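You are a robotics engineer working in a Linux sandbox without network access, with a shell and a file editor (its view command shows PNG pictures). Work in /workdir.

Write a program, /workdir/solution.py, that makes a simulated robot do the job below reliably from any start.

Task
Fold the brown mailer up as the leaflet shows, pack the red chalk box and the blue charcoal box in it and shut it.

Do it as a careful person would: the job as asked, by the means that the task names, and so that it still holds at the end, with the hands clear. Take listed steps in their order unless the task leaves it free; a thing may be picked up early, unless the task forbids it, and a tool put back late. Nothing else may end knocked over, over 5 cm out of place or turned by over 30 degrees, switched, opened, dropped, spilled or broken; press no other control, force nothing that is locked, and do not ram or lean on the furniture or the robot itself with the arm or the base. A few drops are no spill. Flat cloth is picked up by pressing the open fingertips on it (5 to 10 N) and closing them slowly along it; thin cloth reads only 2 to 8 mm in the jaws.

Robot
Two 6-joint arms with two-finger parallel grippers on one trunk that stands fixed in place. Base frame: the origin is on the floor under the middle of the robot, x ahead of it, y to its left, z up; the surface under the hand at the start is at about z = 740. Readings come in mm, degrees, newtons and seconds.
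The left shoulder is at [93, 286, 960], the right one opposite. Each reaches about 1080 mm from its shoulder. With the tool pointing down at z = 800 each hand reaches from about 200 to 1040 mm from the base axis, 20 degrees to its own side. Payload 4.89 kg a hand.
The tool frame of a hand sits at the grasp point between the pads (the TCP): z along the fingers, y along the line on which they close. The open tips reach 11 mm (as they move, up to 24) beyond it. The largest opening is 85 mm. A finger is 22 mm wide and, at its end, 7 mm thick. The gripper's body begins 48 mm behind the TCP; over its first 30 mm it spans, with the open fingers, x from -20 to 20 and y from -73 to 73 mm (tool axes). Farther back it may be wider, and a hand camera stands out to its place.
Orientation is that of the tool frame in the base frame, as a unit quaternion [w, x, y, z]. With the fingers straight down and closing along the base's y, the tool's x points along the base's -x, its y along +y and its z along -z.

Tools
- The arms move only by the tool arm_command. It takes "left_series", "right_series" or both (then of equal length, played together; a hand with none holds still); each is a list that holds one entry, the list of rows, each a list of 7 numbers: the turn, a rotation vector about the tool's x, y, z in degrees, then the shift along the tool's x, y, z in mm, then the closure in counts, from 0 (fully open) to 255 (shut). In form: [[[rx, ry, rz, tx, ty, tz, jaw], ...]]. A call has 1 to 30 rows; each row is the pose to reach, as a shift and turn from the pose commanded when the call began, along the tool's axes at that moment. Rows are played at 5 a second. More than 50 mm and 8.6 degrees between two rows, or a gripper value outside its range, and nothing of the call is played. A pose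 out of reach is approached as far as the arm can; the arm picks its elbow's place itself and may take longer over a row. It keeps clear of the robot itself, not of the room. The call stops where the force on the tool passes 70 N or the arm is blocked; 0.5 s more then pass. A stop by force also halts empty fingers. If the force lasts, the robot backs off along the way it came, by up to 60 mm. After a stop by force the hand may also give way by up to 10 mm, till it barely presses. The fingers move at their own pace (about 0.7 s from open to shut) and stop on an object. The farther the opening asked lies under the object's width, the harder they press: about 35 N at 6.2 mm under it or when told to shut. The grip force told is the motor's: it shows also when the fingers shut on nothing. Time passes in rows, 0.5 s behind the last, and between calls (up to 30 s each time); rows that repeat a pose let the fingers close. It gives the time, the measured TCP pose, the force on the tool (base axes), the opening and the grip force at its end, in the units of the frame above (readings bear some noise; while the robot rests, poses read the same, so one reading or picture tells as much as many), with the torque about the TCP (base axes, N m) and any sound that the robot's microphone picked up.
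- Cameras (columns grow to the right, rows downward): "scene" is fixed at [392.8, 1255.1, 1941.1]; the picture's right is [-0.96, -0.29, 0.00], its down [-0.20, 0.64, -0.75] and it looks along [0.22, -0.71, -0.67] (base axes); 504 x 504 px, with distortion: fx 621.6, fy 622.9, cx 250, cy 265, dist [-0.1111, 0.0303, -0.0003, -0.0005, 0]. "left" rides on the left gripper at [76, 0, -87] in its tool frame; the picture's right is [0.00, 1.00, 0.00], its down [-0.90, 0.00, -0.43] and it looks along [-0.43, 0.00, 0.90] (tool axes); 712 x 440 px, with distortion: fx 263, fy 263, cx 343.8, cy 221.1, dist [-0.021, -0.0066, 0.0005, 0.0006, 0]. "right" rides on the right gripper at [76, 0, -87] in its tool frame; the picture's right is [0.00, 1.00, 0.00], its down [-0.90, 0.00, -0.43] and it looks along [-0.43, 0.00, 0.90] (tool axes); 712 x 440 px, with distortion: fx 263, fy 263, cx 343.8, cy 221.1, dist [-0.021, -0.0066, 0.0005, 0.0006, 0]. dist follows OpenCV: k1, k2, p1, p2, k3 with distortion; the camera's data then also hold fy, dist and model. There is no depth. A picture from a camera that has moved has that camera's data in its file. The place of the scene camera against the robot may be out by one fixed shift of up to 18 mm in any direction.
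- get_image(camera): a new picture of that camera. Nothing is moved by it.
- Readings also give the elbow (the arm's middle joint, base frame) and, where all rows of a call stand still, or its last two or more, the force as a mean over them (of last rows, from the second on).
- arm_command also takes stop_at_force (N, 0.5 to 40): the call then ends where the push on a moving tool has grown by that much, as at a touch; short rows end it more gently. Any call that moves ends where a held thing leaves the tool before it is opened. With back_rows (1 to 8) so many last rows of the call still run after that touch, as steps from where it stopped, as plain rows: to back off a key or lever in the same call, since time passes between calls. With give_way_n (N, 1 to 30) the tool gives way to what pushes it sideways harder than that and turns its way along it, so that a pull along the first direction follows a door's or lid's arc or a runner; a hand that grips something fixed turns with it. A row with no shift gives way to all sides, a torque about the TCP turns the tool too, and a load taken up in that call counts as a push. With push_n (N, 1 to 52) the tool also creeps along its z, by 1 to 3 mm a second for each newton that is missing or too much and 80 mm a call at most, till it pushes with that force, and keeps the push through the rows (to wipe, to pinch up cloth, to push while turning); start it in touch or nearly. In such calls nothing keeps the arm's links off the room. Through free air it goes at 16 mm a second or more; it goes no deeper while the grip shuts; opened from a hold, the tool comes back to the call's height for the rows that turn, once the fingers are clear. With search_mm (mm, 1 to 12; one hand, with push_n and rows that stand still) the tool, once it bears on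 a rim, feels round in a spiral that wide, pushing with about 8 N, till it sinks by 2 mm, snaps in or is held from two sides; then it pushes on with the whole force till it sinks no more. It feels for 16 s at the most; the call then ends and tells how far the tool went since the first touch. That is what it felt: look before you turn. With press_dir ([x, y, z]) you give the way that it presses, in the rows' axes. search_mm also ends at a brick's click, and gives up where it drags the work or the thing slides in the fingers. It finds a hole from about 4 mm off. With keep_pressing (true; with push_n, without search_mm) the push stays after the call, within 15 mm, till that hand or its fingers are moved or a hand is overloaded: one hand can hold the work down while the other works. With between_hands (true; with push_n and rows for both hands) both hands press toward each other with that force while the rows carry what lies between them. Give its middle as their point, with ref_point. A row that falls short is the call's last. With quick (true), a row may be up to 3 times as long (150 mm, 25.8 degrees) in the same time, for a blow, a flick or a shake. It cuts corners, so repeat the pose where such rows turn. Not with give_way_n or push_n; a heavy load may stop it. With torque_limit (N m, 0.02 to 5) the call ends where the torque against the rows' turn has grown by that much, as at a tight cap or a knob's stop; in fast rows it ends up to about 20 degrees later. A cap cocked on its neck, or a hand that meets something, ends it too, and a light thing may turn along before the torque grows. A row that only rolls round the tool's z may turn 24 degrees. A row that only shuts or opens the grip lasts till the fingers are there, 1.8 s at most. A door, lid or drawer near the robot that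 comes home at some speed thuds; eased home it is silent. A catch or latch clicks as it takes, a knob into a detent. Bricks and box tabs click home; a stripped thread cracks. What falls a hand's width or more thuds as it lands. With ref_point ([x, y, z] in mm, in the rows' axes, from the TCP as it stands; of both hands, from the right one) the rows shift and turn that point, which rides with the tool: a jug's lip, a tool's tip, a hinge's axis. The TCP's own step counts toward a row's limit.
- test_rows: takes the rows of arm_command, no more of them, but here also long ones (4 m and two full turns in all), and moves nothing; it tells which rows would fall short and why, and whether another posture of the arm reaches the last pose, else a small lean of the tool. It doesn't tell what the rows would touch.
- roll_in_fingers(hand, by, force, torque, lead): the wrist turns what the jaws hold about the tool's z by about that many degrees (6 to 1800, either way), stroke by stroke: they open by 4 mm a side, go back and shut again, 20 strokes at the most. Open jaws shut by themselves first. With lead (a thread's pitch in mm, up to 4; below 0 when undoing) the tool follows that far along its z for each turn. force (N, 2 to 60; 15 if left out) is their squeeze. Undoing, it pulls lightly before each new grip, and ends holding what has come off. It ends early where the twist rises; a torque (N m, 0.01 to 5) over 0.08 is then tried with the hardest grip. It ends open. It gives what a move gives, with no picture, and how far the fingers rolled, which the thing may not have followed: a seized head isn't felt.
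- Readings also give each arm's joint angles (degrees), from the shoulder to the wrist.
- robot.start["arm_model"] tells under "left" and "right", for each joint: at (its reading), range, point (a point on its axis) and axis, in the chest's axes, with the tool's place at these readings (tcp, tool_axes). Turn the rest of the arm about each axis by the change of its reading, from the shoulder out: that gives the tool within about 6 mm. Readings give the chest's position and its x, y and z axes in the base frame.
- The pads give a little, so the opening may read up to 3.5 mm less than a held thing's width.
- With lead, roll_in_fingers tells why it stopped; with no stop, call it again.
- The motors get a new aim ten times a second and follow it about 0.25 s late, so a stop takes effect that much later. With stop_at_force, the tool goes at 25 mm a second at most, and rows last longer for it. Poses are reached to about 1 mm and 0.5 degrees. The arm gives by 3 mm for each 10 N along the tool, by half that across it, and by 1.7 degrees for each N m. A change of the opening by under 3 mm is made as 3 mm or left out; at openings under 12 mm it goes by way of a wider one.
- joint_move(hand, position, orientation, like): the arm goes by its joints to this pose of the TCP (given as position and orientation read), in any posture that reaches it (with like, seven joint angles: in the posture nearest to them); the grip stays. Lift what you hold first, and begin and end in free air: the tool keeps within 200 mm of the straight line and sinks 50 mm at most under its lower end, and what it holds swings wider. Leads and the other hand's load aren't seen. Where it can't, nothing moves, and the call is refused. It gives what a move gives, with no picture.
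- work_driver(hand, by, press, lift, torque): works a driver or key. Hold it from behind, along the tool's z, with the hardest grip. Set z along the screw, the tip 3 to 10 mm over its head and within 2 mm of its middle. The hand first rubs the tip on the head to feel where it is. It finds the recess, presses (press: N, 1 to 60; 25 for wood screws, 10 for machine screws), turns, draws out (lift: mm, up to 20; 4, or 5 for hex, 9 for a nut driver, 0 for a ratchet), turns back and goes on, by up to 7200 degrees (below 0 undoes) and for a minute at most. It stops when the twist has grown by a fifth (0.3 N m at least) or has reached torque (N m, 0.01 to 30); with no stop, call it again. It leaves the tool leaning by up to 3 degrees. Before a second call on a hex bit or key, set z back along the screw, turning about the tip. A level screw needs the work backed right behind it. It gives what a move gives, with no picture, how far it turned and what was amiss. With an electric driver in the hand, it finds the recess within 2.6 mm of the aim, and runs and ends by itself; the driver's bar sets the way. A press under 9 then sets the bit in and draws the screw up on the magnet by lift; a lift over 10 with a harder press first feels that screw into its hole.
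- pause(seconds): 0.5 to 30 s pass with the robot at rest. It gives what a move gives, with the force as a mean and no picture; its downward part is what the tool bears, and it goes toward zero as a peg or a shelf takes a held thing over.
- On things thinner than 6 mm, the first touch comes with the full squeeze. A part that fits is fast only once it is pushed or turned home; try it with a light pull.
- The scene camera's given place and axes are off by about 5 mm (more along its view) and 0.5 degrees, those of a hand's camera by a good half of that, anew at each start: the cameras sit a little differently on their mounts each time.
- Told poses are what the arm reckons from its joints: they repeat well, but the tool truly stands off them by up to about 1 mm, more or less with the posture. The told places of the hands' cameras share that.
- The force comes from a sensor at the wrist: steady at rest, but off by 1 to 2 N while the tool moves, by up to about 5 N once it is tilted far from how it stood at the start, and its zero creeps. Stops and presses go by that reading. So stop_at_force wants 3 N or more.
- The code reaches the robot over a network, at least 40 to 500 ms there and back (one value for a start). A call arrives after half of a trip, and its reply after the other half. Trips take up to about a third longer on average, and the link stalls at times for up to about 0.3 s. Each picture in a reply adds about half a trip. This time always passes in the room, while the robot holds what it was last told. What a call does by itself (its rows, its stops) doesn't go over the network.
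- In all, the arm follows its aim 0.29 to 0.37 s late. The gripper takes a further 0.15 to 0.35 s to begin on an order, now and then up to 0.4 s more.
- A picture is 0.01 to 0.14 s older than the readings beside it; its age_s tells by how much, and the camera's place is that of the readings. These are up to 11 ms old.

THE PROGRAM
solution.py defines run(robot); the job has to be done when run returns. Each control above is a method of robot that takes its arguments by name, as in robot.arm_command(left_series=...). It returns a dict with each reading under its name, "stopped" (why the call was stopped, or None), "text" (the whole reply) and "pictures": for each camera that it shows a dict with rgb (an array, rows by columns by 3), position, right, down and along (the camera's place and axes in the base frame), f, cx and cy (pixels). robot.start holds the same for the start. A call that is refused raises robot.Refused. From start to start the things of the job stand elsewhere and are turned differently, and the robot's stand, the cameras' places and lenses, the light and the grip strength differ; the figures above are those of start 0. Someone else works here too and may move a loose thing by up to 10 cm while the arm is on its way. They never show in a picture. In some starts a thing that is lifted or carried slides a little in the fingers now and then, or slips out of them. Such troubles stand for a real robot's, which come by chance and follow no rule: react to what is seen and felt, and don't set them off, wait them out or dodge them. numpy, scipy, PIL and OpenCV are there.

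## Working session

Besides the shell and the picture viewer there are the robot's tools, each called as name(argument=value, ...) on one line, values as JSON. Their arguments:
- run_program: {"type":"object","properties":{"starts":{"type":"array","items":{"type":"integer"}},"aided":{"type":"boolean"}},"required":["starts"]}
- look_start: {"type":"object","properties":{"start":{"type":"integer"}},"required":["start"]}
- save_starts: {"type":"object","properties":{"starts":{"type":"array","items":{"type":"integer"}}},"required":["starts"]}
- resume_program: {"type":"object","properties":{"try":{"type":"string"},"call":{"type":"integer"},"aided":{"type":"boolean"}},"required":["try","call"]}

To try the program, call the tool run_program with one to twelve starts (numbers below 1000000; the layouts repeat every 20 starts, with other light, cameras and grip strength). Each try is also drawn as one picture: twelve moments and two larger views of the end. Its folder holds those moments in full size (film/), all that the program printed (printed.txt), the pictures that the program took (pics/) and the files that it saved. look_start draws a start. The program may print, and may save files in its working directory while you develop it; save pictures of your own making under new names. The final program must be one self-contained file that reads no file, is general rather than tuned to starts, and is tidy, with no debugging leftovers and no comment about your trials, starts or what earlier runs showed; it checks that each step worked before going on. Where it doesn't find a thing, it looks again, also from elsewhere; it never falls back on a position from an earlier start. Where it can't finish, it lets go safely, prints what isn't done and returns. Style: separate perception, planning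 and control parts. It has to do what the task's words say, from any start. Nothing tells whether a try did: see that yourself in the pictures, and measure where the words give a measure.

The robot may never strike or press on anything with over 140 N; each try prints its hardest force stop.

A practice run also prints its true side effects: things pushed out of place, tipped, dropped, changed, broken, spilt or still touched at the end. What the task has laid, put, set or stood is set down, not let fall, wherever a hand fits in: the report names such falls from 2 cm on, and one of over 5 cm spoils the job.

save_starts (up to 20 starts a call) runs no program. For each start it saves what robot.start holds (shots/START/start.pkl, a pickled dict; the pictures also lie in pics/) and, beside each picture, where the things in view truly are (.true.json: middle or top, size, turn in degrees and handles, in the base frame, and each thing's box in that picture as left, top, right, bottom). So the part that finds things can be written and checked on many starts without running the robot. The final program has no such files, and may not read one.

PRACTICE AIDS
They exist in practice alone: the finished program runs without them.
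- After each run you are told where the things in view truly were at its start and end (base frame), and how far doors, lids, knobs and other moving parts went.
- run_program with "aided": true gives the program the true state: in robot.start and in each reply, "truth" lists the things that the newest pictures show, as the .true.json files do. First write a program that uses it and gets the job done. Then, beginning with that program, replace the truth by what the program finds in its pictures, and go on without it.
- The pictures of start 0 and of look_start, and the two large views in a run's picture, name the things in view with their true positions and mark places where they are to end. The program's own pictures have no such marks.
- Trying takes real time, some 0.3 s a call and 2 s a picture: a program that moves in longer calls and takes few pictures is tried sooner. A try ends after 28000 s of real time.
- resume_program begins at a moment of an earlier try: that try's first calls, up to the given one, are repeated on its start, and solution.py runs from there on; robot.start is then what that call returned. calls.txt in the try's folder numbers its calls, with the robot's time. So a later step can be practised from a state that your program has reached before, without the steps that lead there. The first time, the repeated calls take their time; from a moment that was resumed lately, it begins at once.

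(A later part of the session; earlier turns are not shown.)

```bash
cd /workdir && cat src/e_job.py
```

```text
# =============================================================================
# The job
# =============================================================================

TRIES = 3
LEAST_SPRING = 0.4          # a bent panel pushes back at least so hard


def attempt(what, action):
    """Repeat an action until it tells that it has worked."""
    if not any(action() for _ in range(TRIES)):
        raise Unfinished(f"could not {what}")


class Job:
    def __init__(self, robot):
        self.arms = Arms(robot)
        self.hands = self.arms.hands
        self.right, self.left = self.hands[RIGHT], self.hands[LEFT]
        self.table = TABLE_HEIGHT
        self.blank, self.boxes, self.work = None, {}, None
        self.tray_holder = None

    def steps(self):
        return [("find the things", self.survey),
                ("find the table's edge", self.feel_table),
                ("bring the blank to the edge", self.place_blank),
                ("fold the back wall up", self.fold_back_wall),
                ("fold the front wall up", self.fold_front_wall),
                ("fold the ears in", self.fold_ears),
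                ("fold the side walls up", self.raise_sides),
                ("roll the inner walls down", self.roll_sides),
                ("fold the lid's wings", self.fold_wings),
                ("fold the tuck flap", self.fold_tuck_flap),
                ("pack the blue charcoal box", lambda: self.pack(BLUE, first=True)),
                ("pack the red chalk box", lambda: self.pack(RED, first=False)),
                ("shut the lid", self.shut_lid)]

    def work_at(self, frame):
        self.work = frame
        for side, hand in self.hands.items():
            hand.frame = frame.seen_by(side)

    # --- Finding things ---

    def survey(self):
        blank, boxes = None, {}
        for index in range(len(vantage_points(RIGHT))):
            self.arms.move_both(lambda side: [vantage_points(side)[index]], base=True, dwell=2)
            pictures = [hand.picture() for hand in self.hands.values()]
            blank = blank or locate_blank(pictures, self.table)
            for box in (BLUE, RED):
                boxes[box] = boxes.get(box) or locate_box(pictures, box, self.table)
            if blank and all(boxes.values()):
                self.blank, self.boxes = blank, boxes
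                return
        raise Unfinished("the flat mailer or a box is nowhere to be seen")

    def search_box(self, hand, box):
        for pose in vantage_points(hand.side):
            hand.move(pose, base=True, dwell=2)
            if place := locate_box([hand.picture()], box, self.table):
                return place
        raise Unfinished(f"the {box.name} is nowhere to be seen")

    def feel_table(self):
        right, left = (self.feel_edge(hand) for hand in (self.right, self.left))
        self.table = (right[2] + left[2]) / 2
        edge = Frame(right + (left - right) * right[1] / (right[1] - left[1]),
                     bearing(right - left))
        self.work_at(edge.shifted(0, OVERHANG_AT, 0))

    def feel_edge(self, hand):
        """A point of the table's front edge, by a touch on its front and one on its top."""
        x, y = probing_lane(hand.side, self.blank, self.boxes)

        def at(x, z):
            return Pose((x, y, self.table + z), DOWN)

        hand.move(at(x, 160), base=True)
        for x in x - np.arange(TRIES + 1) * 50:
            hand.move(at(x, 40), at(x, 18), base=True, dwell=1)
            if not hand.feel(at(x, -14), force=5, base=True):
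                break
            hand.back_off(0, 0, 30)
        x = hand.probe(at(x + 260, -14), speed=4)[0] + FINGER_HALF_WIDTH
        hand.move(at(x - 25, -14), at(x - 25, 12), at(x + 15, 12), base=True, dwell=2)
        z = hand.probe(at(x + 15, -14), speed=1.5)[2]
        hand.move(at(x + 15, 160), base=True)
        return vec(x, y, z)

    # --- Placing the blank ---

    def place_blank(self):
        for doubt in range(2 * TRIES):
            route = blank_route(self.blank._replace(origin=vec(*self.blank.origin[:2], self.table)),
                                self.work)
            if self.clear_room(route):
                continue
            if self.slide_blank(first_stage(route)) and self.blank_is_at(self.work, 6 + doubt):
                return
            self.survey()
        raise Unfinished("the blank does not stay at the edge")

    def blank_is_at(self, place, tolerance):
        seen = refined_blank([hand.picture() for hand in self.hands.values()], place)
        return bool(seen) and same_place(seen, place, tolerance, 3)

    def clear_room(self, route):
        """Put aside what is in the way; tells whether anything was."""
        room = working_room(route, self.work)
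        in_the_way = [box for box, place in self.boxes.items()
                      if clearance(box_rim(box, place), room) < 15]
        for box in in_the_way:
            hand = self.hand_for(box)
            goal = parking_place(box, hand.side, self.work, room)
            try:
                start = self.pick(hand, box)
                end = box_grasp(box, goal, hand.side, GRIP_DEPTH).opened(hand.gap)
                hand.move(*carry_path(start, end)[:-1], base=True, speed=25, dwell=1)
                self.set_down(hand)
            except Slipped:
                self.lose_box(hand)
        if in_the_way:
            self.survey()
        return bool(in_the_way)

    def slide_blank(self, route):
        clamp, start, end = Clamp(route, self.work), route[0], route[-1]

        def at(frames, play=0.0, lift=0.0):
            return lambda side: [clamp.pose(side, frame, play, lift) for frame in frames]

        self.arms.move_both(at([start], 12, 130), base=True, dwell=2)
        if not self.blank_is_at(start, 9):
            return False
        self.arms.move_both(at([start], 12, 20), base=True, dwell=1)
        landed_on_something = self.arms.feel_both(at([start], 12, 1.5), 5, base=True)
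        if landed_on_something:
            self.arms.move_both(at([start], 12, 130), base=True)
            return False
        self.arms.move_both(lambda side: at([start], 12)(side) + at([start])(side), base=True,
                            speed=4, dwell=1)
        self.arms.move_both(at(route), base=True, dwell=3)
        self.arms.move_both(at([end], 6, 1), base=True, speed=3)
        self.arms.move_both(at([end], 6, 130), base=True, dwell=2)
        return True

    # --- Folding the tray ---

    def fold(self, hand, panel, stroke):
        attempt(f"bend the {panel}", lambda: hand.stroke(stroke) > LEAST_SPRING)

    def fold_back_wall(self):
        """Pressing the overhanging front wall down tips the lid up, and a finger gets under it."""
        def bent():
            self.arms.move_both(BEFORE_SEESAW.get, dwell=3)
            free = self.right.force
            self.left.move(SEESAW_DOWN, speed=6, dwell=1)
            self.right.move(BELOW_WING, speed=15)
            self.left.move(HOLD_FROM_FRONT.approach[0], speed=15)
            with self.left.holding(HOLD_FROM_FRONT):
                return self.right.stroke(back_wall_stroke(), free) > LEAST_SPRING

        self.arms.move_both(lambda side: [Pose((200, -50, 200), UPRIGHT)])
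        attempt("bend the back wall", bent)

    def fold_front_wall(self):
        with self.left.holding(HOLD_FROM_ABOVE):
            self.fold(self.right, "front wall", front_wall_stroke())

    def fold_ears(self):
        for hand, holder in ((self.right, self.left), (self.left, self.right)):
            with holder.holding(HOLD_BASE):
                for end in (-1, 1):
                    self.fold(hand, f"{hand.name} ears", ear_stroke(end))
            if holder is self.left:
                holder.move(REST)

    def raise_sides(self):
        """The crease along the top of each is bent first, while its outer wall can be held flat."""
        for hand, holder in ((self.left, self.right), (self.right, self.left)):
            with holder.holding(HOLD_FAR_PANEL):
                self.fold(hand, f"{hand.name} inner wall", side_stroke(TOP_HINGE, 95))
            with holder.holding(HOLD_BASE):
                if hand is self.right:
                    hand.move(*nudge_path(), speed=25)
                self.fold(hand, f"{hand.name} outer wall", side_stroke(SIDE_HINGE, 90))
            if holder is self.right:
                holder.move(REST)

    def roll_sides(self):
        with self.left.holding(HOLD_BASE):
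            self.roll(self.right)
        self.latch(self.right, self.left)
        self.left.move(Pose((180, -10, 140), PINCH))
        self.roll(self.left)
        self.let_go_of_wall(self.right)
        self.latch(self.left, self.right)
        self.right.move(REST)
        self.left.move(WALL_GRIP.shifted(0, TRAY_SHIFT, 0), speed=15, dwell=2)
        self.work_at(self.work.shifted(0, TRAY_SHIFT, 0))
        self.tray_holder = self.left
        self.square_tray()

    def roll(self, hand):
        self.arms.clicks = 0
        for poses, speed in roll_legs():
            hand.move(*poses, speed=speed)
        self.pinch_wall(hand, WALL_GRIP)

    def pinch_wall(self, hand, grip):
        hand.move(grip, dwell=6)
        if abs(hand.width - SIDE_WALL_THICKNESS) > 2.5:
            raise Unfinished(f"the {hand.name} double wall is not between the fingers")

    def latch(self, hand, thumb):
        """A push on the wall's top sends the tab into its slot once the pinch lets the wall sink."""
        def clicked():
            if not self.arms.clicks:
                hand.move(WALL_GRIP.opened(14), dwell=10)
                self.pinch_wall(hand, WALL_GRIP)
            return self.arms.clicks

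        with thumb.holding(HOLD_FAR_WALL):
            attempt(f"press the {hand.name} tab into its slot", clicked)

    def let_go_of_wall(self, hand):
        hand.grip(ABOVE_WALL.gap, dwell=4)
        hand.move(ABOVE_WALL)

    def hold_tray(self, hand):
        """Pass the tray to this hand; the other lets go only then."""
        if self.tray_holder is not hand:
            hand.move(REST, ABOVE_WALL)
            hand.move(WALL_HOLD.opened(ABOVE_WALL.gap), speed=25)
            self.pinch_wall(hand, WALL_HOLD)
            self.let_go_of_wall(self.tray_holder)
            self.tray_holder.move(REST)
            self.tray_holder = hand

    def square_tray(self):
        """The holder knows the tray's place only across its wall; a pinch of the front wall
        sets it along that wall too."""
        holder, hand = self.tray_holder, self.hands[-self.tray_holder.side]
        around = FRONT_GRIP.opened(30)
        hand.move(around.shifted(40, 0, 90), around.shifted(0, 0, 40), around, speed=30)
        holder.grip(17, dwell=4)
        holder.move(WALL_HOLD.opened(17), speed=10)
        hand.move(FRONT_GRIP, dwell=7)
        found = abs(hand.width - CARD) < 2
        hand.move(around, dwell=3)
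        self.pinch_wall(holder, WALL_HOLD)
        hand.move(around.shifted(0, 0, 40), around.shifted(40, 0, 90), speed=30)
        if not found:
            raise Unfinished("the front wall is not where it should be")

    # --- Preparing the lid ---

    def fold_wings(self):
        for side in (RIGHT, LEFT):
            self.hold_tray(self.hands[-side])
            self.hands[side].move(REST)
            self.fold(self.hands[side], f"{SIDE_NAME[side]} lid wing", wing_stroke())

    def fold_tuck_flap(self):
        stroke, hand = tuck_stroke(), self.left

        def gripped():
            hand.move(*stroke.approach)
            hand.move(stroke.approach[-1].opened(0), dwell=7)
            if abs(hand.width - CARD) < 2:
                return True
            hand.move(*stroke.approach[::-1])

        attempt("grip the tuck flap", gripped)
        hand.stroke(stroke._replace(approach=[]))

    # --- Boxes ---

    def hand_for(self, box):
        return self.left if self.boxes[box].origin[1] > self.work.origin[1] else self.right

    def pick(self, hand, box):
        """Take the box by its top; gives the pose (base frame) in which it was taken."""
        for _ in range(2 * TRIES):
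            grasp = box_grasp(box, self.boxes[box], hand.side, GRIP_DEPTH)
            hand.move(grasp.shifted(0, 0, 190), grasp.shifted(0, 0, 110), base=True, dwell=2)
            place = locate_box([hand.picture()], box, self.table)
            if not (place and same_place(place, self.boxes[box], 25, 25, period=180)):
                self.boxes[box] = place or self.search_box(hand, box)
                continue
            self.boxes[box] = place
            grasp = box_grasp(box, place, hand.side, GRIP_DEPTH)
            hand.move(grasp.shifted(0, 0, 35), base=True, speed=25, dwell=2)
            if not hand.feel(grasp, force=6, base=True):
                closed = grasp.opened(box.width - 3.5)
                hand.move(closed, base=True, dwell=7)
                if abs(hand.width - box.width + 1) < 2 and hand.reading("gripper_force") > 5:
                    hand.carrying = box
                    return closed
                hand.move(grasp, base=True, dwell=4)
            hand.move(grasp.shifted(0, 0, 60), base=True)
        raise Unfinished(f"the {box.name} can't be gripped")

    def set_down(self, hand):
        box, (x, y, _) = hand.carrying, hand.base_pose.tip
        hand.feel(hand.base_pose._replace(tip=vec(x, y, self.table + box.height - GRIP_DEPTH)),
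                  force=4, speed=3, base=True)
        hand.carrying = None
        hand.grip(box.width + 16)
        hand.move(hand.base_pose.shifted(0, 0, 120), base=True)

    def lose_box(self, hand):
        hand.carrying = None
        hand.move(hand.base_pose.shifted(0, 0, 80), base=True)

    def pack(self, box, first):
        slot = slot_for(box, first)

        def packed():
            hand = self.hand_for(box)
            self.hold_tray(self.hands[-hand.side])
            try:
                self.insert(hand, box, slot)
            except Slipped:
                self.lose_box(hand)
            if not self.is_in_tray(hand, box):
                return False
            if first:
                self.push_back(hand, box, slot)
            self.lay_flat(hand, box, slot)
            return self.is_in_tray(hand, box)

        attempt(f"pack the {box.name}", packed)

    def is_in_tray(self, hand, box):
        hand.move(VIEW, dwell=2)
        place = locate_box([hand.picture()], box, self.table + CARD)
        return place and lies_in_tray(box, place, self.work)

    def insert(self, hand, box, slot):
        """A box that meets something on its way in is taken back to the table."""
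        start = self.pick(hand, box)
        beside, *over = way_over_wall(slot, hand.gap)
        way = carry_path(start, hand.frame.pose_to_base(beside))
        hand.move(*way, base=True, speed=25)
        hand.move(*over, speed=20, dwell=2)
        hand.feel(Pose(slot.tip, ACROSS, hand.gap), force=6)
        if hand.pose.tip[2] > slot.tip[2] + 12:
            hand.move(*over[::-1], beside, speed=20)
            hand.move(*way[::-1], base=True, speed=25, dwell=1)
            self.set_down(hand)
            return
        hand.carrying = None
        hand.grip(box.width + 4)
        hand.move(over[-1].opened(hand.gap), speed=15)

    def push_back(self, hand, box, slot):
        hand.move(in_tray(-26, CARRY_HEIGHT), in_tray(-26, 30), speed=20, dwell=2)
        end = slot.y - box.width / 2 - FINGER_THICKNESS
        hand.move(in_tray(-26, 16), in_tray(-18, 14), in_tray(end, 14), speed=4, dwell=2)
        hand.move(in_tray(end - 3, 26), in_tray(0, 44), speed=6)

    def lay_flat(self, hand, box, slot):
        """Feel the box's top; one that has caught on its neighbour's edge is swept off it."""
        top, y = CARD + box.height, min(slot.y + 8, 17)
        for _ in range(TRIES):
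            hand.move(in_tray(y, 60), in_tray(y, 44), speed=20, dwell=3)
            hand.feel(in_tray(y, top - 3), force=3, speed=3)
            height = hand.frame.to_local(hand.touch_point)[2]
            hand.back_off(0, 0, 25)
            if height < top + 4:
                break
            hand.move(in_tray(24, 45), in_tray(24, top + 2), in_tray(13, top + 2), speed=5)
        hand.move(in_tray(0, CARRY_HEIGHT))

    # --- Shutting ---

    def shut_lid(self):
        holder = self.tray_holder
        hand = self.hands[-holder.side]
        self.square_tray()
        self.let_go_of_wall(holder)
        holder.move(REST)
        with holder.holding(HOLD_NEAR_WALL):
            attempt("shut the lid", lambda: self.tuck_lid_in(hand))
        self.arms.move_both(lambda side: [REST.shifted(0, 0, 60)])

    def tuck_lid_in(self, hand):
        """Tells whether the lid went all the way down and does not follow the finger up."""
        approach, swing = lid_swing()
        hand.move(*approach)
        hand.move(*swing, speed=12)
        hand.move(*lid_tucking(), speed=5, dwell=2)
        hand.press(12, dwell=20)
        down = hand.frame.to_local(hand.touch_point)[2] < WALL_HEIGHT + 1
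        hand.back_off(0, 0, 9, speed=3)
        hand.grip(hand.gap, dwell=12)
        following = hand.force
        hand.move(hand.pose.shifted(0, 0, 110), dwell=8)
        print("lid", down, following - hand.force)
        return down and (following - hand.force)[2] < 2 * LEAST_SPRING

    def stand_clear(self):
        """Set down what is carried, let go, and draw the hands back along their fingers."""
        for hand in self.hands.values():
            with suppress(Unfinished, Slipped, self.arms.robot.Refused):
                if hand.carrying:
                    self.set_down(hand)
                elif hand.width > hand.gap + 1:
                    hand.grip(min(hand.width + 16, FULL_GAP))
                back = hand.base_pose.shifted(*-70 * hand.axes[:, 2])
                hand.move(back, back.shifted(0, 0, 80), base=True, speed=15)


def run(robot):
    job = Job(robot)
    steps = job.steps()
    for index, (_, step) in enumerate(steps):
        try:
            step()
        except (Unfinished, robot.Refused) as trouble:
            print(f"Stopped: {trouble}. Not done: {', '.join(name for name, _ in steps[index:])}.")
            job.stand_clear()
            return
    print("The mailer is folded, packed and shut.")
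```

```bash
cd /workdir && cat src/b_see.py
```

```text
# =============================================================================
# Perception: finding the blank and the boxes in the pictures of the hands' cameras
# =============================================================================

class Picture:
    """A hand camera's picture, in which points of the room can be looked up."""
    FINGERS_FROM = 0.13     # lower in the picture (as a slope) the fingers hide the view

    def __init__(self, data):
        self.rgb = np.float32(data["rgb"])
        self.position = np.array(data["position"])
        self.axes = np.array([data["right"], data["down"], data["along"]])
        self.focal = vec(data["f"], data.get("fy", data["f"]))
        self.centre = vec(data["cx"], data["cy"])
        self.distortion = vec(*data.get("dist", (0, 0, 0, 0, 0)))
        self.lightness = cv2.GaussianBlur(np.log(self.rgb[..., :2].mean(-1) + 10), (0, 0), 0.8)

    def project(self, points):
        """The pixels of these points, and which of them are in free view."""
        local = (points - self.position) @ self.axes.T
        x, y = np.moveaxis(local[..., :2] / np.maximum(local[..., 2:], 1), -1, 0).clip(-1.7, 1.7)
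        k1, k2, p1, p2, k3 = self.distortion
        r = x * x + y * y
        gain = 1 + k1 * r + k2 * r ** 2 + k3 * r ** 3
        pixels = np.stack([x * gain + 2 * p1 * x * y + p2 * (r + 2 * x * x),
                           y * gain + 2 * p2 * x * y + p1 * (r + 2 * y * y)], -1)
        pixels = pixels * self.focal + self.centre
        inside = ((pixels > 2) & (pixels < vec(*self.rgb.shape[1::-1]) - 3)).all(-1)
        return pixels, inside & (y < self.FINGERS_FROM)

    def on_plane(self, pixels, height):
        """The points at this height that are seen at these pixels."""
        slopes = cv2.undistortPoints((pixels - self.centre)[:, None] / self.focal, np.eye(3),
                                     self.distortion)[:, 0]
        rays = np.column_stack([slopes, np.ones(len(slopes))]) @ self.axes
        return self.position + rays * (height - self.position[2]) / rays[:, 2:].clip(None, -1e-3)

    def lightness_at(self, points):
        pixels, seen = self.project(points)
        return map_coordinates(self.lightness, np.moveaxis(pixels, -1, 0)[::-1], order=1,
                               mode="nearest"), seen


# --- The blank is lighter than the table and the floor, so it is found by its outline ---

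def blank_outline():
    """Points along the outline of the flat blank, and the outward direction at each."""
    shapes = [np.float32(panel.outline) for panel in PANELS.values()]
    samples = []
    for shape in shapes:
        for start, end in zip(shape, np.roll(shape, 1, axis=0)):
            along = end - start
            count = max(1, round(np.linalg.norm(along) / 6))
            for share, sign in product((np.arange(count) + 0.5) / count, (1, -1)):
                point, outward = start + along * share, polar(bearing(along) + 90, sign)
                if all(cv2.pointPolygonTest(other, tuple(point + 7 * outward), False) < 0
                       for other in shapes):
                    samples.append((*point, CARD / 2, *outward, 0))
    return np.hsplit(np.array(samples), 2)


OUTLINE, OUTWARD = blank_outline()
CELL = 4.0                  # of the view from above in which the blank is sought
TABLE_CORNER, TABLE_CELLS = vec(380, -700), (200, 350)


def outline_match(pictures, blank, span=3.0):
    """How much of the outline in view shows a step from light to dark, from -1 to 1."""
    points = blank.to_base(np.stack([OUTLINE - span * OUTWARD, OUTLINE + span * OUTWARD]))
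    steps = []
    for picture in pictures:
        (inner, outer), seen = picture.lightness_at(points)
        steps.append(np.tanh((inner - outer) / 0.15)[seen.all(0)])
    steps = np.concatenate(steps)
    return steps.sum() / max(len(steps), len(OUTLINE) / 3)


def relief(image):
    return cv2.GaussianBlur(image, (0, 0), 0.8) - cv2.GaussianBlur(image, (0, 0), 3)


def rough_blank(pictures, table):
    """The best place and turn for the blank's shape in a view of the table from above."""
    cells = np.moveaxis(np.indices(TABLE_CELLS), 0, -1) * CELL + TABLE_CORNER
    plane = np.dstack([cells, np.full(TABLE_CELLS, table + CARD / 2)])
    view = np.zeros(TABLE_CELLS, np.float32)
    for picture in pictures:
        lightness, seen = picture.lightness_at(plane)
        view += np.tanh(relief(lightness) / 0.05) * cv2.erode(np.uint8(seen), np.ones((5, 5)))
    half, found = 76, []
    for yaw in range(-180, 180, 3):
        shape = np.zeros((2 * half + 1, 2 * half + 1), np.float32)
        for panel in PANELS.values():
            corners = np.array(panel.outline) @ turn(Z, yaw)[:2, :2].T / CELL + half
            cv2.fillPoly(shape, [np.int32(corners[:, ::-1] * 16)], 1.0, shift=4)
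        fit = cv2.filter2D(view, -1, relief(shape), borderType=cv2.BORDER_CONSTANT)
        found.append((fit.max(), yaw, np.unravel_index(fit.argmax(), fit.shape)))
    _, yaw, cell = max(found)
    return Frame(vec(*cells[cell], table), yaw)


def refined_blank(pictures, blank):
    """The best fit near a given place; None if the blank isn't there."""
    def moved(by):
        return Frame(blank.to_base((*by[:2], 0)), blank.yaw + by[2] / 3)

    by = np.zeros(3)
    for span in (7.0, 3.0):
        by = minimize(lambda by: -outline_match(pictures, moved(by), span), by,
                      method="Nelder-Mead",
                      options={"initial_simplex": by + span * np.vstack([np.eye(3), -np.ones(3)]),
                               "xatol": 0.05}).x
    return moved(by) if outline_match(pictures, moved(by)) > 0.45 else None


def locate_blank(pictures, table):
    return refined_blank(pictures, rough_blank(pictures, table))


# --- The boxes are found by their colour and placed by their silhouette ---

DIRECTIONS = np.array([polar(angle) for angle in range(0, 360, 10)])


def within_reach(x, y):
    return 540 < x < 1000 and abs(y) < 650


def colour_strength(picture, box):
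    rgb = cv2.GaussianBlur(picture.rgb, (0, 0), 0.8)
    return (rgb @ np.float32(box.colour).T).min(-1) / (rgb.sum(-1) + 40)


def colour_patches(picture, box):
    """The pixels of each patch that has the box's colour, which glare may wash out."""
    strength = colour_strength(picture, box)
    half_nearby = 0.4 * cv2.dilate(strength, np.ones((5, 5)))
    for least in (0.025, 0.045, 0.08, 0.14):
        mask = np.uint8(strength > np.maximum(half_nearby, least))
        _, labels, stats, _ = cv2.connectedComponentsWithStats(mask)
        for label in np.flatnonzero(stats[1:, cv2.CC_STAT_AREA] > 150) + 1:
            patch = labels == label
            if np.percentile(strength[patch], 80) > max(1.5 * least, 0.06):
                yield np.argwhere(patch)[:, ::-1]


def fit_box(picture, box, patch, floor):
    """The place at which the box would have this patch as its silhouette, and the misfit in mm."""
    hull = cv2.convexHull(np.float32(patch))[:, 0].astype(float)
    top = picture.on_plane(hull, floor + box.height)
    (x, y), (one, other), angle = cv2.minAreaRect(np.float32(top[:, :2]))
    if not (0.6 < max(one, other) / box.length < 1.6 and within_reach(x, y)):
        return np.inf, None
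    reach = (hull @ DIRECTIONS.T).max(0)
    scale = np.linalg.norm(top.mean(0) - picture.position) / picture.focal[0]

    def misfit(values):
        corners = Frame(vec(*values[:2], floor), values[2]).to_base(box_corners(box))
        return ((picture.project(corners)[0] @ DIRECTIONS.T).max(0) - reach - values[3]) * scale

    fit = least_squares(misfit, (x, y, angle + 90 * (one < other), 0), loss="soft_l1",
                        bounds=((-np.inf,) * 3 + (-1.5,), (np.inf,) * 3 + (2.5,)))
    return np.abs(fit.fun).mean() + scale / 2, Frame(vec(*fit.x[:2], floor), wrap(fit.x[2], 180))


def locate_box(pictures, box, floor):
    fits = [fit_box(picture, box, patch, floor)
            for picture in pictures for patch in colour_patches(picture, box)]
    misfit, place = min(fits, key=lambda fit: fit[0], default=(np.inf, None))
    return place if misfit < 4.5 else None
```

```bash
cd /workdir && cat dev.py ed.py lg.sh t.py build.py && cat dry2.py clr.py
```

```text
"""dev wrapper: logging, optional truth stubs"""
import sys,pickle,importlib,traceback,numpy as np
sys.path.insert(0,'/workdir')
import mailer as M
np.set_printoptions(precision=1,suppress=True,linewidth=200)
SHORT={'front wall':'F','back wall':'B','lid':'lid','tuck flap':'tuck'}
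for w,c in(('right','r'),('left','l')):
    SHORT.update({f'{w} front ear':c+'fe',f'{w} back ear':c+'be',f'{w} lid wing':c+'wing',f'{w} outer wall':c+'out',f'{w} wall top':c+'top',f'{w} inner wall':c+'in'})
class Spy:
    def __init__(s,robot,n=0):
        s.r=robot; s.start=robot.start; s.Refused=robot.Refused; s.n=n; s.T={}; s.old={}; s.job=None; s.step=''; s.pics=[]; s.f=open('log.txt','w'); s.pos={}
        s.absorb(robot.start)
    def log(s,*a): print(*a,file=s.f,flush=True)
    def absorb(s,r):
        t=r.get('truth') or []
        if isinstance(t,dict): t=t['things']
        for x in t: s.T[x['name'].replace('brown mailer ','')]=x
    def state(s):
        new={SHORT[n]:round(x['now']) for n,x in s.T.items() if 'now' in x and n in SHORT}
        w=s.job and s.job.work
        for n,k in(('brown mailer','M'),('blue charcoal box','blue'),('red chalk box','red')):
            x=s.T.get(n)
            if x:
                c=np.array(x['centre']); y=x['yaw']
                if w is not None: c=w.to_local(c); y=M.wrap(y-w.yaw)
                new[k]=(*[int(round(v)) for v in c],int(round(y)),x.get('tilt'))
        d=' '.join(f'{k}={v}'.replace(', ',',') for k,v in sorted(new.items()) if s.old.get(k,0)!=v); s.old=new; return d
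    def __getattr__(s,name):
        def call(**kw):
            fr=[f for f in traceback.extract_stack() if f.filename.endswith('mailer.py') and f.name not in('play','send','move','<genexpr>','<lambda>','attempt','<listcomp>','picture','run')]
            tag='.'.join(f.name for f in fr[-2:])
            r=getattr(s.r,name)(**kw); s.n+=1; s.absorb(r)
            hs=[h for h in('left','right') if h+'_series' in kw]
            o=' '.join(f"{h[0]}:F{np.array(r[h+'_ft_force'])} w{r[h+'_width']} g{r[h+'_gripper_force']}" for h in hs)
            ex=[l[:110] for l in r['text'].split('\n') if not l.startswith(('time','chest','left_','right_','left joints','right joints'))] if hs else [str(kw)]
            s.log(f"#{s.n} t{r.get('time')} {tag} {o} | {s.state()}",' '.join(ex)[:300])
            if name=='get_image':
                s.pics.append(dict(n=s.n,cam=kw['camera'],tag=tag,step=s.step,truth=dict(s.T),work=s.job.work and tuple(s.job.work),table=s.job.table,data={k:v for k,v in r['pictures'][kw['camera']].items() if k!='rgb'}))
                pickle.dump(s.pics,open('pics.pkl','wb'))
            return r
        return call
def stubs(spy,which):
    fr=lambda x,z:M.Frame(np.array([*x['centre'][:2],z]),x['yaw'])
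    if 'blank' in which:
        M.locate_blank=lambda pics,z:fr(spy.T['brown mailer'],z)
        M.blank_still_at=lambda pics,f:M.same_place(fr(spy.T['brown mailer'],0),f,8,3)
    if 'box' in which: M.locate_box=lambda pics,box,z,*a,**k:box.name in spy.T and fr(spy.T[box.name],z) or None
def run(robot,stub=(),last=None,resume=None,hook=None):
    st=None
    if resume:
        st=pickle.load(open(f'/workdir/runs/{resume[0]}/state.pkl','rb'))[resume[1]]
    spy=Spy(robot,st['n'] if st else 0); stubs(spy,stub)
    job=spy.job=M.Job(spy); states={}; steps=job.steps(); k0=0
    if st:
        k0=resume[1]; job.table=st['table']; job.blank=st['blank']; job.boxes=st['boxes']
        if st['work']: job.work_at(st['work'])
        job.tray_holder=st['holder'] and job.hands[st['holder']]
        for side,(tcp,axes,gap) in st['hands'].items(): h=job.hands[side]; h.tcp,h.axes,h.gap=tcp,axes,gap
        spy.T={**st['T'],**spy.T}
    _s=M.Hand.stroke
    def stroke(h,*a,**k):
        v=_s(h,*a,**k); spy.log(f'   spring {v:.2f}'); return v
    M.Hand.stroke=stroke
    for k,(name,step) in list(enumerate(steps))[k0:last]:
        states[k]=dict(n=spy.n,table=job.table,blank=job.blank,boxes=dict(job.boxes),work=job.work,holder=job.tray_holder and job.tray_holder.side,hands={s:(h.tcp,h.axes,h.gap) for s,h in job.hands.items()},T=dict(spy.T))
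        pickle.dump(states,open('state.pkl','wb'))
        spy.step=name; spy.log(f'== {k} {name} (after call {spy.n})')
        try:
            step()
            if hook: hook(job,k,spy)
        except (M.Unfinished,robot.Refused) as e:
            spy.log('STOPPED',e); print('STOPPED at',k,name,'call',spy.n,str(e)[:300]); job.stand_clear(); break
    spy.old={}; d=spy.state(); spy.log('END',d); print('calls',spy.n,d)
def attach(robot,run,step,n=0,holder=None):
    """a Job at an arbitrary moment of an earlier run (work frame from the start of that step)"""
    st=pickle.load(open(f'/workdir/runs/{run}/state.pkl','rb'))[step]
    spy=Spy(robot,n); job=spy.job=M.Job(spy); job.table=st['table']; job.blank=st['blank']; job.boxes=st['boxes']; job.work_at(st['work'])
    job.tray_holder=job.hands.get(holder or st['holder']); spy.T={**st['T'],**spy.T}
    if n==st['n']:
        for side,(tcp,axes,gap) in st['hands'].items(): h=job.hands[side]; h.tcp,h.axes,h.gap=tcp,axes,gap
    else:
        for h in job.hands.values(): h.gap=0 if h.width<1 else h.width
    _l=spy.log
    def log(*a): _l(*a); print(' '.join(map(str,a)).replace('stopped in row','stop')[:170])
    spy.log=log
    return job,spy
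P,C,J,A,S='src/c_plan.py','src/d_control.py','src/e_job.py','src/a_model.py','src/b_see.py'
def sub(f,a,b):
    s=open(f).read(); assert s.count(a)==1,(f,a,s.count(a)); open(f,'w').write(s.replace(a,b))
def between(f,a,b,new):
    s=open(f).read(); i=s.index(a); j=s.index(b,i) if b else len(s); open(f,'w').write(s[:i]+new+s[j:])
#!/bin/bash
# lg.sh RUN from_step to_step
sed -n "/^== $2 /,/^== ${3:-99} /p" runs/$1/log.txt | sed 's/stopped in row/stop/; s/the force on the tool changed.*/TOUCH/; s/ g[0-9.]* / /g; s/ t[0-9.]* / /; s/  */ /g' | cut -c1-${4:-160}
import dev
from mailer import *
def run(robot):
    job,spy=dev.attach(robot,'033_start14',7,144); R,L=job.right,job.left
    R.gap=7; R.move(WALL_GRIP)
    with L.holding(HOLD_FAR_WALL._replace(force=20)):
        R.move(WALL_GRIP.shifted(0,0,-4),speed=1.5,dwell=2)
        R.move(WALL_GRIP.shifted(0,0,-8),speed=1.5,dwell=2)
        R.move(WALL_GRIP.shifted(0,0,-11),speed=1.5,dwell=2)
        R.grip(14,dwell=6)
        R.move(WALL_GRIP.opened(14)); R.move(WALL_GRIP,dwell=6)
import glob
open('/workdir/mailer.py','w').write('\n\n'.join(open(f).read().rstrip('\n')+'\n' for f in sorted(glob.glob('/workdir/src/*.py'))))
"""kinematic dry run of mailer.py with clearances against the mailer model"""
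import sys,traceback
from dry import *
import mailer as M, geo
np.set_printoptions(precision=0,suppress=True)
class D(Dry):
    def reply(s):
        r=super().reply()
        for h in HANDS: r[h+'_width']=min(85,s.w[h]+2.5); r[h+'_gripper_force']=20
        return r
    def arm_command(s,**kw):
        fr=[f for f in traceback.extract_stack() if f.filename.endswith('mailer.py') and f.name not in('play','send','move','<genexpr>','<lambda>','attempt')]
        s.tag='.'.join(f'{f.name}:{f.lineno}' for f in fr[-2:])
        import io,contextlib
        b=io.StringIO()
        with contextlib.redirect_stdout(b): r=super().arm_command(**kw)
        if b.getvalue(): print(s.tag,b.getvalue().strip())
        if 'push_n' in kw:
            for h in HANDS: r[h+'_ft_force']=[0,0,2.9]
        return r
    def get_image(s,camera): return s.reply()
M.Picture=lambda d:None; M.attempt=lambda w,a:a(); M.lies_in_tray=lambda *a:True
M.Hand.press=lambda h,f,dwell=0:None
class F(np.ndarray): pass
src=open('/workdir/mailer.py').read()
import contextlib
_h=M.Hand.holding
@contextlib.contextmanager
def holding(h,hold):
    h.move(*hold.approach,speed=30); h.move(hold.approach[-1].shifted(0,0,-9)); yield
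    h.back_off(*hold.step_off); h.move(*hold.leave)
M.Hand.holding=holding
import dry
_hand=dry.hand
def hand(p,R,w):
    g=_hand(p,R,w)
    for hd in job.hands.values():
        if hd.carrying and np.allclose(rob.pose[hd.name][0],p):
            L=110 if w<38 else 85; g['padbox']=geo.box(p+R[:,2]*(tiplen(w)-1.5),V(L/2,w/2,8.5),R)
    return g
dry.hand=hand
for e in map(float,sys.argv[1:] or [590,655]):
    print('edge',e); rob=D(e); job=M.Job(rob); job.work_at(M.Frame(V(e+17,0,740),-90.))
    job.boxes={M.BLUE:M.Frame(V(e+100,370,740),0.),M.RED:M.Frame(V(e+100,-370,740),0.)}
    M.locate_box=lambda p,b,z:job.boxes[b]
    for n,st in job.steps()[3:]: st()
"""dev: clearance of right-hand poses (work frame) against the folded tray and the left holder"""
import numpy as np, geo, mailer as M
from geo import V
def G(p,box=None):
    g=geo.hand(p.tcp,p.axes,p.gap+(2.5 if box else 0))
    if box: g['BOX']=geo.box(np.array(p.tip)+p.axes[:,2]*-1.5,V(box.length/2,box.width/2,8.5),p.axes)
    return g
def mirror(g): return {k:v*(-1,1,1) for k,v in g.items()}
def tray(lid=-35,tuck=80,wing=91):
    A={'front wall':88,'back wall':88,'lid':lid,'tuck flap':tuck}
    for w in('left','right'): A.update({w+' front ear':90,w+' back ear':90,w+' lid wing':wing,w+' outer wall':90,w+' wall top':90,w+' inner wall':90})
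    return {k:v for k,v in geo.mailer(A).items() if 'ear' not in k and k!='base'}
def path(ps,n=6):
    from scipy.spatial.transform import Slerp,Rotation as R
    for a,b in zip(ps,ps[1:]):
        sl=Slerp([0,1],R.from_matrix([a.axes,b.axes]))
        for t in np.linspace(0,1,n+1)[1:]:
            yield M.Pose(np.array(a.tip)*(1-t)+np.array(b.tip)*t,sl(t).as_matrix(),b.gap)
def check(ps,box=None,holder=M.WALL_GRIP.opened(9.6),lim=9,n=6,**k):
    T=tray(**k); H=mirror(G(holder)) if holder else {}
    for p in path(ps,n):
        g=G(p,box); c=geo.clear(g,{**T,**{'H'+k:v for k,v in H.items()}},lim)
        if c: print(np.round(p.tip),[(float(a),b,d) for a,b,d in c[:3]])
```

```bash
cd /workdir && ls runs | tail -20 && cat dry.py && sed -n 1,200p geo.py
```

```text
029_start1
029_start2
030_start0
030_start1
030_start3
030_start4
030_start5
030_start6
031_start4
031_start7
032_start10
032_start12
032_start7
032_start8
033_start13
033_start14
033_start15
033_start16
034_start14
035_start14
"""dev only: kinematic stand-in for the robot"""
from geo import *
class Dry:
    Refused=RuntimeError
    def __init__(s,edge=592,c=(612,0),yaw=-90,start=9,quiet=False):
        st=pickle.load(open(f'/workdir/shots/{start}/start.pkl','rb')); s.edge=edge; s.quiet=quiet
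        s.q={h:np.array(st[h+'_joint angles'],float) for h in HANDS}; s.w={h:85. for h in HANDS}
        s.pose={h:fk(h,s.q[h]) for h in HANDS}; s.t=0; s.n=0
        s.truth=[dict(name='brown mailer',centre=[c[0],c[1],741],yaw=yaw,tilt=0)]
        s.start=s.reply()
    def reply(s):
        r=dict(time=round(s.t,1),stopped=None,text='',truth=s.truth,pictures={c:None for c in('left','right','scene')})
        for h in HANDS:
            p,R=s.pose[h]; r.update({h+'_position':list(p),h+'_orientation':q_of(R),h+'_ft_force':[0,0,0],h+'_torque':[0,0,0],h+'_width':s.w[h],h+'_gripper_force':0,h+'_joint angles':list(s.q[h])})
        return r
    def get_image(s,camera): s.n+=1; return s.reply()
    def pause(s,seconds): s.n+=1; return s.reply()
    def arm_command(s,left_series=None,right_series=None,**kw):
        s.n+=1; ser={h:v[0] for h,v in(('left',left_series),('right',right_series)) if v}; p0=dict(s.pose); msg={}
        N=len(next(iter(ser.values())))
        for i in range(N):
            for h,v in ser.items():
                r=v[i]; p,R=p0[h]; P=p+R@np.array(r[3:6]); T=R@Rot.from_rotvec(r[:3],degrees=True).as_matrix()
                q,e=ik(h,P,T,s.q[h]); dq=np.abs(q-s.q[h]).max(); s.q[h]=q; s.pose[h]=(P,T); s.w[h]=max(0,85.2-r[6]/3)
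                rg=np.array(AM[h]['range']); m=np.minimum(q-rg[:,0],rg[:,1]-q); m[2]=99
                if e>1: msg[h+' REACH']=(i,round(e),q.round())
                elif m.min()<6: msg[h+' limit']=(i,int(m.argmin())+1,q.round())
                if dq>30: msg[h+' fast']=(i,round(dq))
                if abs(np.sin(np.radians(q[5])))<.25: msg[h+' wrist']=(i,round(q[5]))
            if i%2==0 or i==N-1:
                G={h:{**hand(*s.pose[h],s.w[h]),**armparts(h,s.q[h])} for h in HANDS}
                c=clear(G['left'],G['right'],15)
                if c and c[0][0]<msg.get('hands',(99,))[0]: msg['hands']=(float(c[0][0]),*c[0][1:],i)
                for h in ser:
                    c=[x for x in clear(G[h],table(s.edge),5) if not x[1].startswith('pad')]
                    if c: msg[h+' table']=(float(c[0][0]),c[0][1],i)
        s.t+=N*.2+.7
        if msg: print('  !! call',s.n,msg)
        return s.reply()
"""dev only: offline geometry (gripper, arm, mailer), clearances, renderer"""
from lib import *
import cv2
from PIL import Image
AM=pickle.load(open('/workdir/shots/0/start.pkl','rb'))['arm_model']
def fk(h,q,full=False):
    m=AM[h]; R=np.eye(3); t=np.zeros(3); pts=[]; axs=[]
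    for i in range(7):
        a=np.array(m['axis'][i]); p=np.array(m['point'][i])+V(0,0,960)
        pts.append(R@p+t); axs.append(R@a)
        if i==2: continue
        Q=Rot.from_rotvec(unit(a)*(q[i]-m['at'][i]),degrees=True).as_matrix()
        t=R@(p-Q@p)+t; R=R@Q
    P=R@(np.array(m['tcp'])+V(0,0,960))+t; T=R@np.array(m['tool_axes']).T
    return (P,T,pts,axs) if full else (P,T)
def ik(h,p,R,q=None):
    q=np.array(AM[h]['at'] if q is None else q,float)
    for it in range(120):
        P,T,pts,axs=fk(h,q,True)
        e=np.r_[(p-P)/300,Rot.from_matrix(R@T.T).as_rotvec()]
        if np.linalg.norm(e)<1e-3: break
        J=np.array([np.r_[np.cross(a,P-c)/300,a] for a,c in zip(axs,pts)]).T
        d=np.degrees(J.T@np.linalg.solve(J@J.T+1e-3*np.eye(6),e)); d*=min(1,12/np.abs(d).max())
        q=np.clip(q+d,*np.array(AM[h]['range']).T)
    return q,np.linalg.norm(e)*300
def box(c,hs,R=np.eye(3)):
    s=np.array([[i,j,k] for i in(-1,1) for j in(-1,1) for k in(-1,1)])*hs
    return s@R.T+c
def link(a,b,hx,r):
    a=V(0,*a);b=V(0,*b);d=b-a;L=np.linalg.norm(d);z=d/L
    return box((a+b)/2,V(hx,r,L/2+r*.7),np.column_stack([V(1,0,0),np.cross(z,V(1,0,0)),z]))
def cyl(a,b,r,n=12):
    z=unit(b-a); x=unit(np.cross(z,V(.3,.5,.81))); y=np.cross(z,x); t=np.arange(n)*2*np.pi/n
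    ring=r*(np.outer(np.cos(t),x)+np.outer(np.sin(t),y)); return np.vstack([a+ring,b+ring])
def tiplen(w): return 60.9+np.sqrt(57.5**2-(w/2-5.7)**2)+44.5-138.8
def gripper(w):
    out={}
    S0=V(13.2,60.9-138.8); S1=V(w/2+7.5,tiplen(w)-44.5); C1=S1+V(18,-6.5); D0=V(30.6,54.9-138.8); D1=C1-V(6.1,49.6)
    dl=np.arctan2(S1[1]-S0[1],S1[0]-S0[0])-np.arctan2(44,37); D1=D0+V(31.5*np.cos(dl)+6.1*np.sin(dl),31.5*np.sin(dl)-6.1*np.cos(dl))
    t=tiplen(w)
    for s,n in((1,'+'),(-1,'-')):
        f=V(1,s,1)
        out['pad'+n]=box(V(0,w/2+3.5,t-18.75),V(11,3.5,18.75))*f
        out['back'+n]=box(V(0,w/2+10.5,t-26),V(7.5,3.5,19))*f
        out['knuckle'+n]=link(S1,C1,13,6)*f
        out['spring'+n]=link(S0,S1,19,5.5)*f
        out['coupler'+n]=link(D1,C1,13,6)*f
        out['driver'+n]=link(D0,D1,6,6)*f
    out['palm']=box(V(0,0,-75),V(18,30,25)); out['body']=cyl(V(0,0,-98),V(0,0,-200),38)
    out['block']=box(V(-45,0,-101),V(10,19,19)); out['cam']=box(V(81,0,-98),V(13,14,13),ry(-25)); out['mount']=box(V(52,0,-111),V(18,8,4),ry(-25))
    return out
def armparts(h,q):
    P,T,p,a=fk(h,q,True); z=T[:,2]
    w2=p[5]; w3=P-z*242; 
    d=unit(p[5]-p[4]); off=unit(w3-w2)
    el=p[3]+d*((p[4]-p[3])@d)
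    return {'w3':cyl(w3+z*45,w3-z*58,42),'w23':cyl(w3,w2-off*58,42),'w1':cyl(p[4]-d*55,p[5],42),'fore':cyl(el,p[4],42),'upper':cyl(p[1],p[3],58)}
def hand(p,R,w): return {k:v@R.T+p for k,v in gripper(w).items()}
EAR=[(85,54),(128.5,54),(132.5,58),(132.5,91),(108,105.7),(85,107)]
WING=[(77,111),(87.5,113.4),(97,119.3),(107,128.5),(116.6,140.2),(125,153.5),(125,185.2),(77,202.2)]
def mir(P,sx,sy=1): return [(x*sx,y*sy) for x,y in P]
def rect(x0,x1,y0,y1): return [(x0,y0),(x1,y0),(x1,y1),(x0,y1)]
PAN={'base':(None,None,None,rect(-88,88,-51.5,51.5)),
 'front wall':('base',(0,-51.5),(-1,0),rect(-85,85,-109.4,-51.5)),'back wall':('base',(0,51.5),(1,0),rect(-85,85,51.5,109.5)),
 'lid':('back wall',(0,109.5),(1,0),rect(-77,77,109.5,209)),'tuck flap':('lid',(0,209),(1,0),[(-71,209),(71,209),(71,240),(65,255),(50,261),(-50,261),(-65,255),(-71,240)])}
for s,n in((1,'right'),(-1,'left')):
    PAN[n+' front ear']=('front wall',(85*s,0),(0,-s),mir(EAR,s,-1)); PAN[n+' back ear']=('back wall',(85*s,0),(0,-s),mir(EAR,s))
    PAN[n+' lid wing']=('lid',(77*s,0),(0,-s),mir(WING,s))
    PAN[n+' outer wall']=('base',(88*s,0),(0,-s),mir(rect(88,146.3,-52.9,52.9),s))
    PAN[n+' wall top']=(n+' outer wall',(146.3*s,0),(0,-s),mir(rect(146.3,153.1,-48.9,48.9),s))
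    PAN[n+' inner wall']=(n+' wall top',(153.1*s,0),(0,-s),mir([(153.1,-48.5),(209.3,-45.5),(209.3,45.5),(153.1,48.5)],s))
def frames(A):
    F={'base':(np.eye(3),V(0,0,1.5))}
    for n,(par,pv,ax,_) in PAN.items():
        if par:
            R,t=F[par]; Q=Rot.from_rotvec(V(*ax,0)*A.get(n,0),degrees=True).as_matrix(); p=V(*pv,0)
            F[n]=(R@Q,R@(p-Q@p)+t)
    return F
def mailer(A,c=np.zeros(3),M=np.eye(3)):
    return {n:(np.array([(x,y,z) for z in(-1.5,1.5) for x,y in PAN[n][3]])@R.T+t)@M.T+c for n,(R,t) in frames(A).items()}
def dist(A,B):
    """distance between convex hulls of point sets (GJK-like); 0 if overlapping"""
    from scipy.optimize import nnls
    D=(A[:,None]-B[None]).reshape(-1,3)
    x,_=nnls(np.vstack([D.T,np.full(len(D),1e3)]),V(0,0,0,1e3)); return np.linalg.norm(D.T@x/x.sum())
def clear(A,B,lim=6):
    out=[]
    for a,P in A.items():
        for b,Q in B.items():
            if np.maximum(P.min(0)-Q.max(0),Q.min(0)-P.max(0)).max()>lim: continue
            d=dist(P,Q)
            if d<lim: out.append((round(d,1),a,b))
    return sorted(out)
def render(groups,eye,at,size=(640,480),f=900):
    from scipy.spatial import ConvexHull
    z=unit(at-eye); x=unit(np.cross(z,UP)); y=np.cross(z,x); W,H=size
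    img=np.full((H,W,3),235,np.uint8); zb=np.full((H,W),0.)
    for parts,col in groups:
        for P in parts.values():
            hu=ConvexHull(P); C=(P-eye)@np.array([x,y,z]).T
            if C[:,2].min()<20: continue
            uv=C[:,:2]/C[:,2:]*f+V(W/2,H/2)
            for s,e in zip(hu.simplices,hu.equations):
                if e[:3]@(P[s[0]]-eye)>0: continue
                t=uv[s]; a=np.clip(np.floor(t.min(0)).astype(int),0,size); b=np.clip(np.ceil(t.max(0)).astype(int)+1,0,size)
                if (b<=a).any(): continue
                Mx=np.column_stack([t,np.ones(3)])
                if abs(np.linalg.det(Mx))<1e-3: continue
                U,Vv=np.meshgrid(np.arange(a[0],b[0]),np.arange(a[1],b[1])); l=np.stack([U,Vv,U*0+1],-1)@np.linalg.inv(Mx)
                iz=l@(1/C[s,2]); sl=np.s_[a[1]:b[1],a[0]:b[0]]; m=(l>=-1e-6).all(-1)&(iz>zb[sl])
                zb[sl][m]=iz[m]; img[sl][m]=np.array(col)*(.65+.35*(e[:3]@unit(V(-.5,-.3,.8))))
    return img
def table(edge): return {'table':box(V(edge+400,0,725),V(400,700,15))}
```

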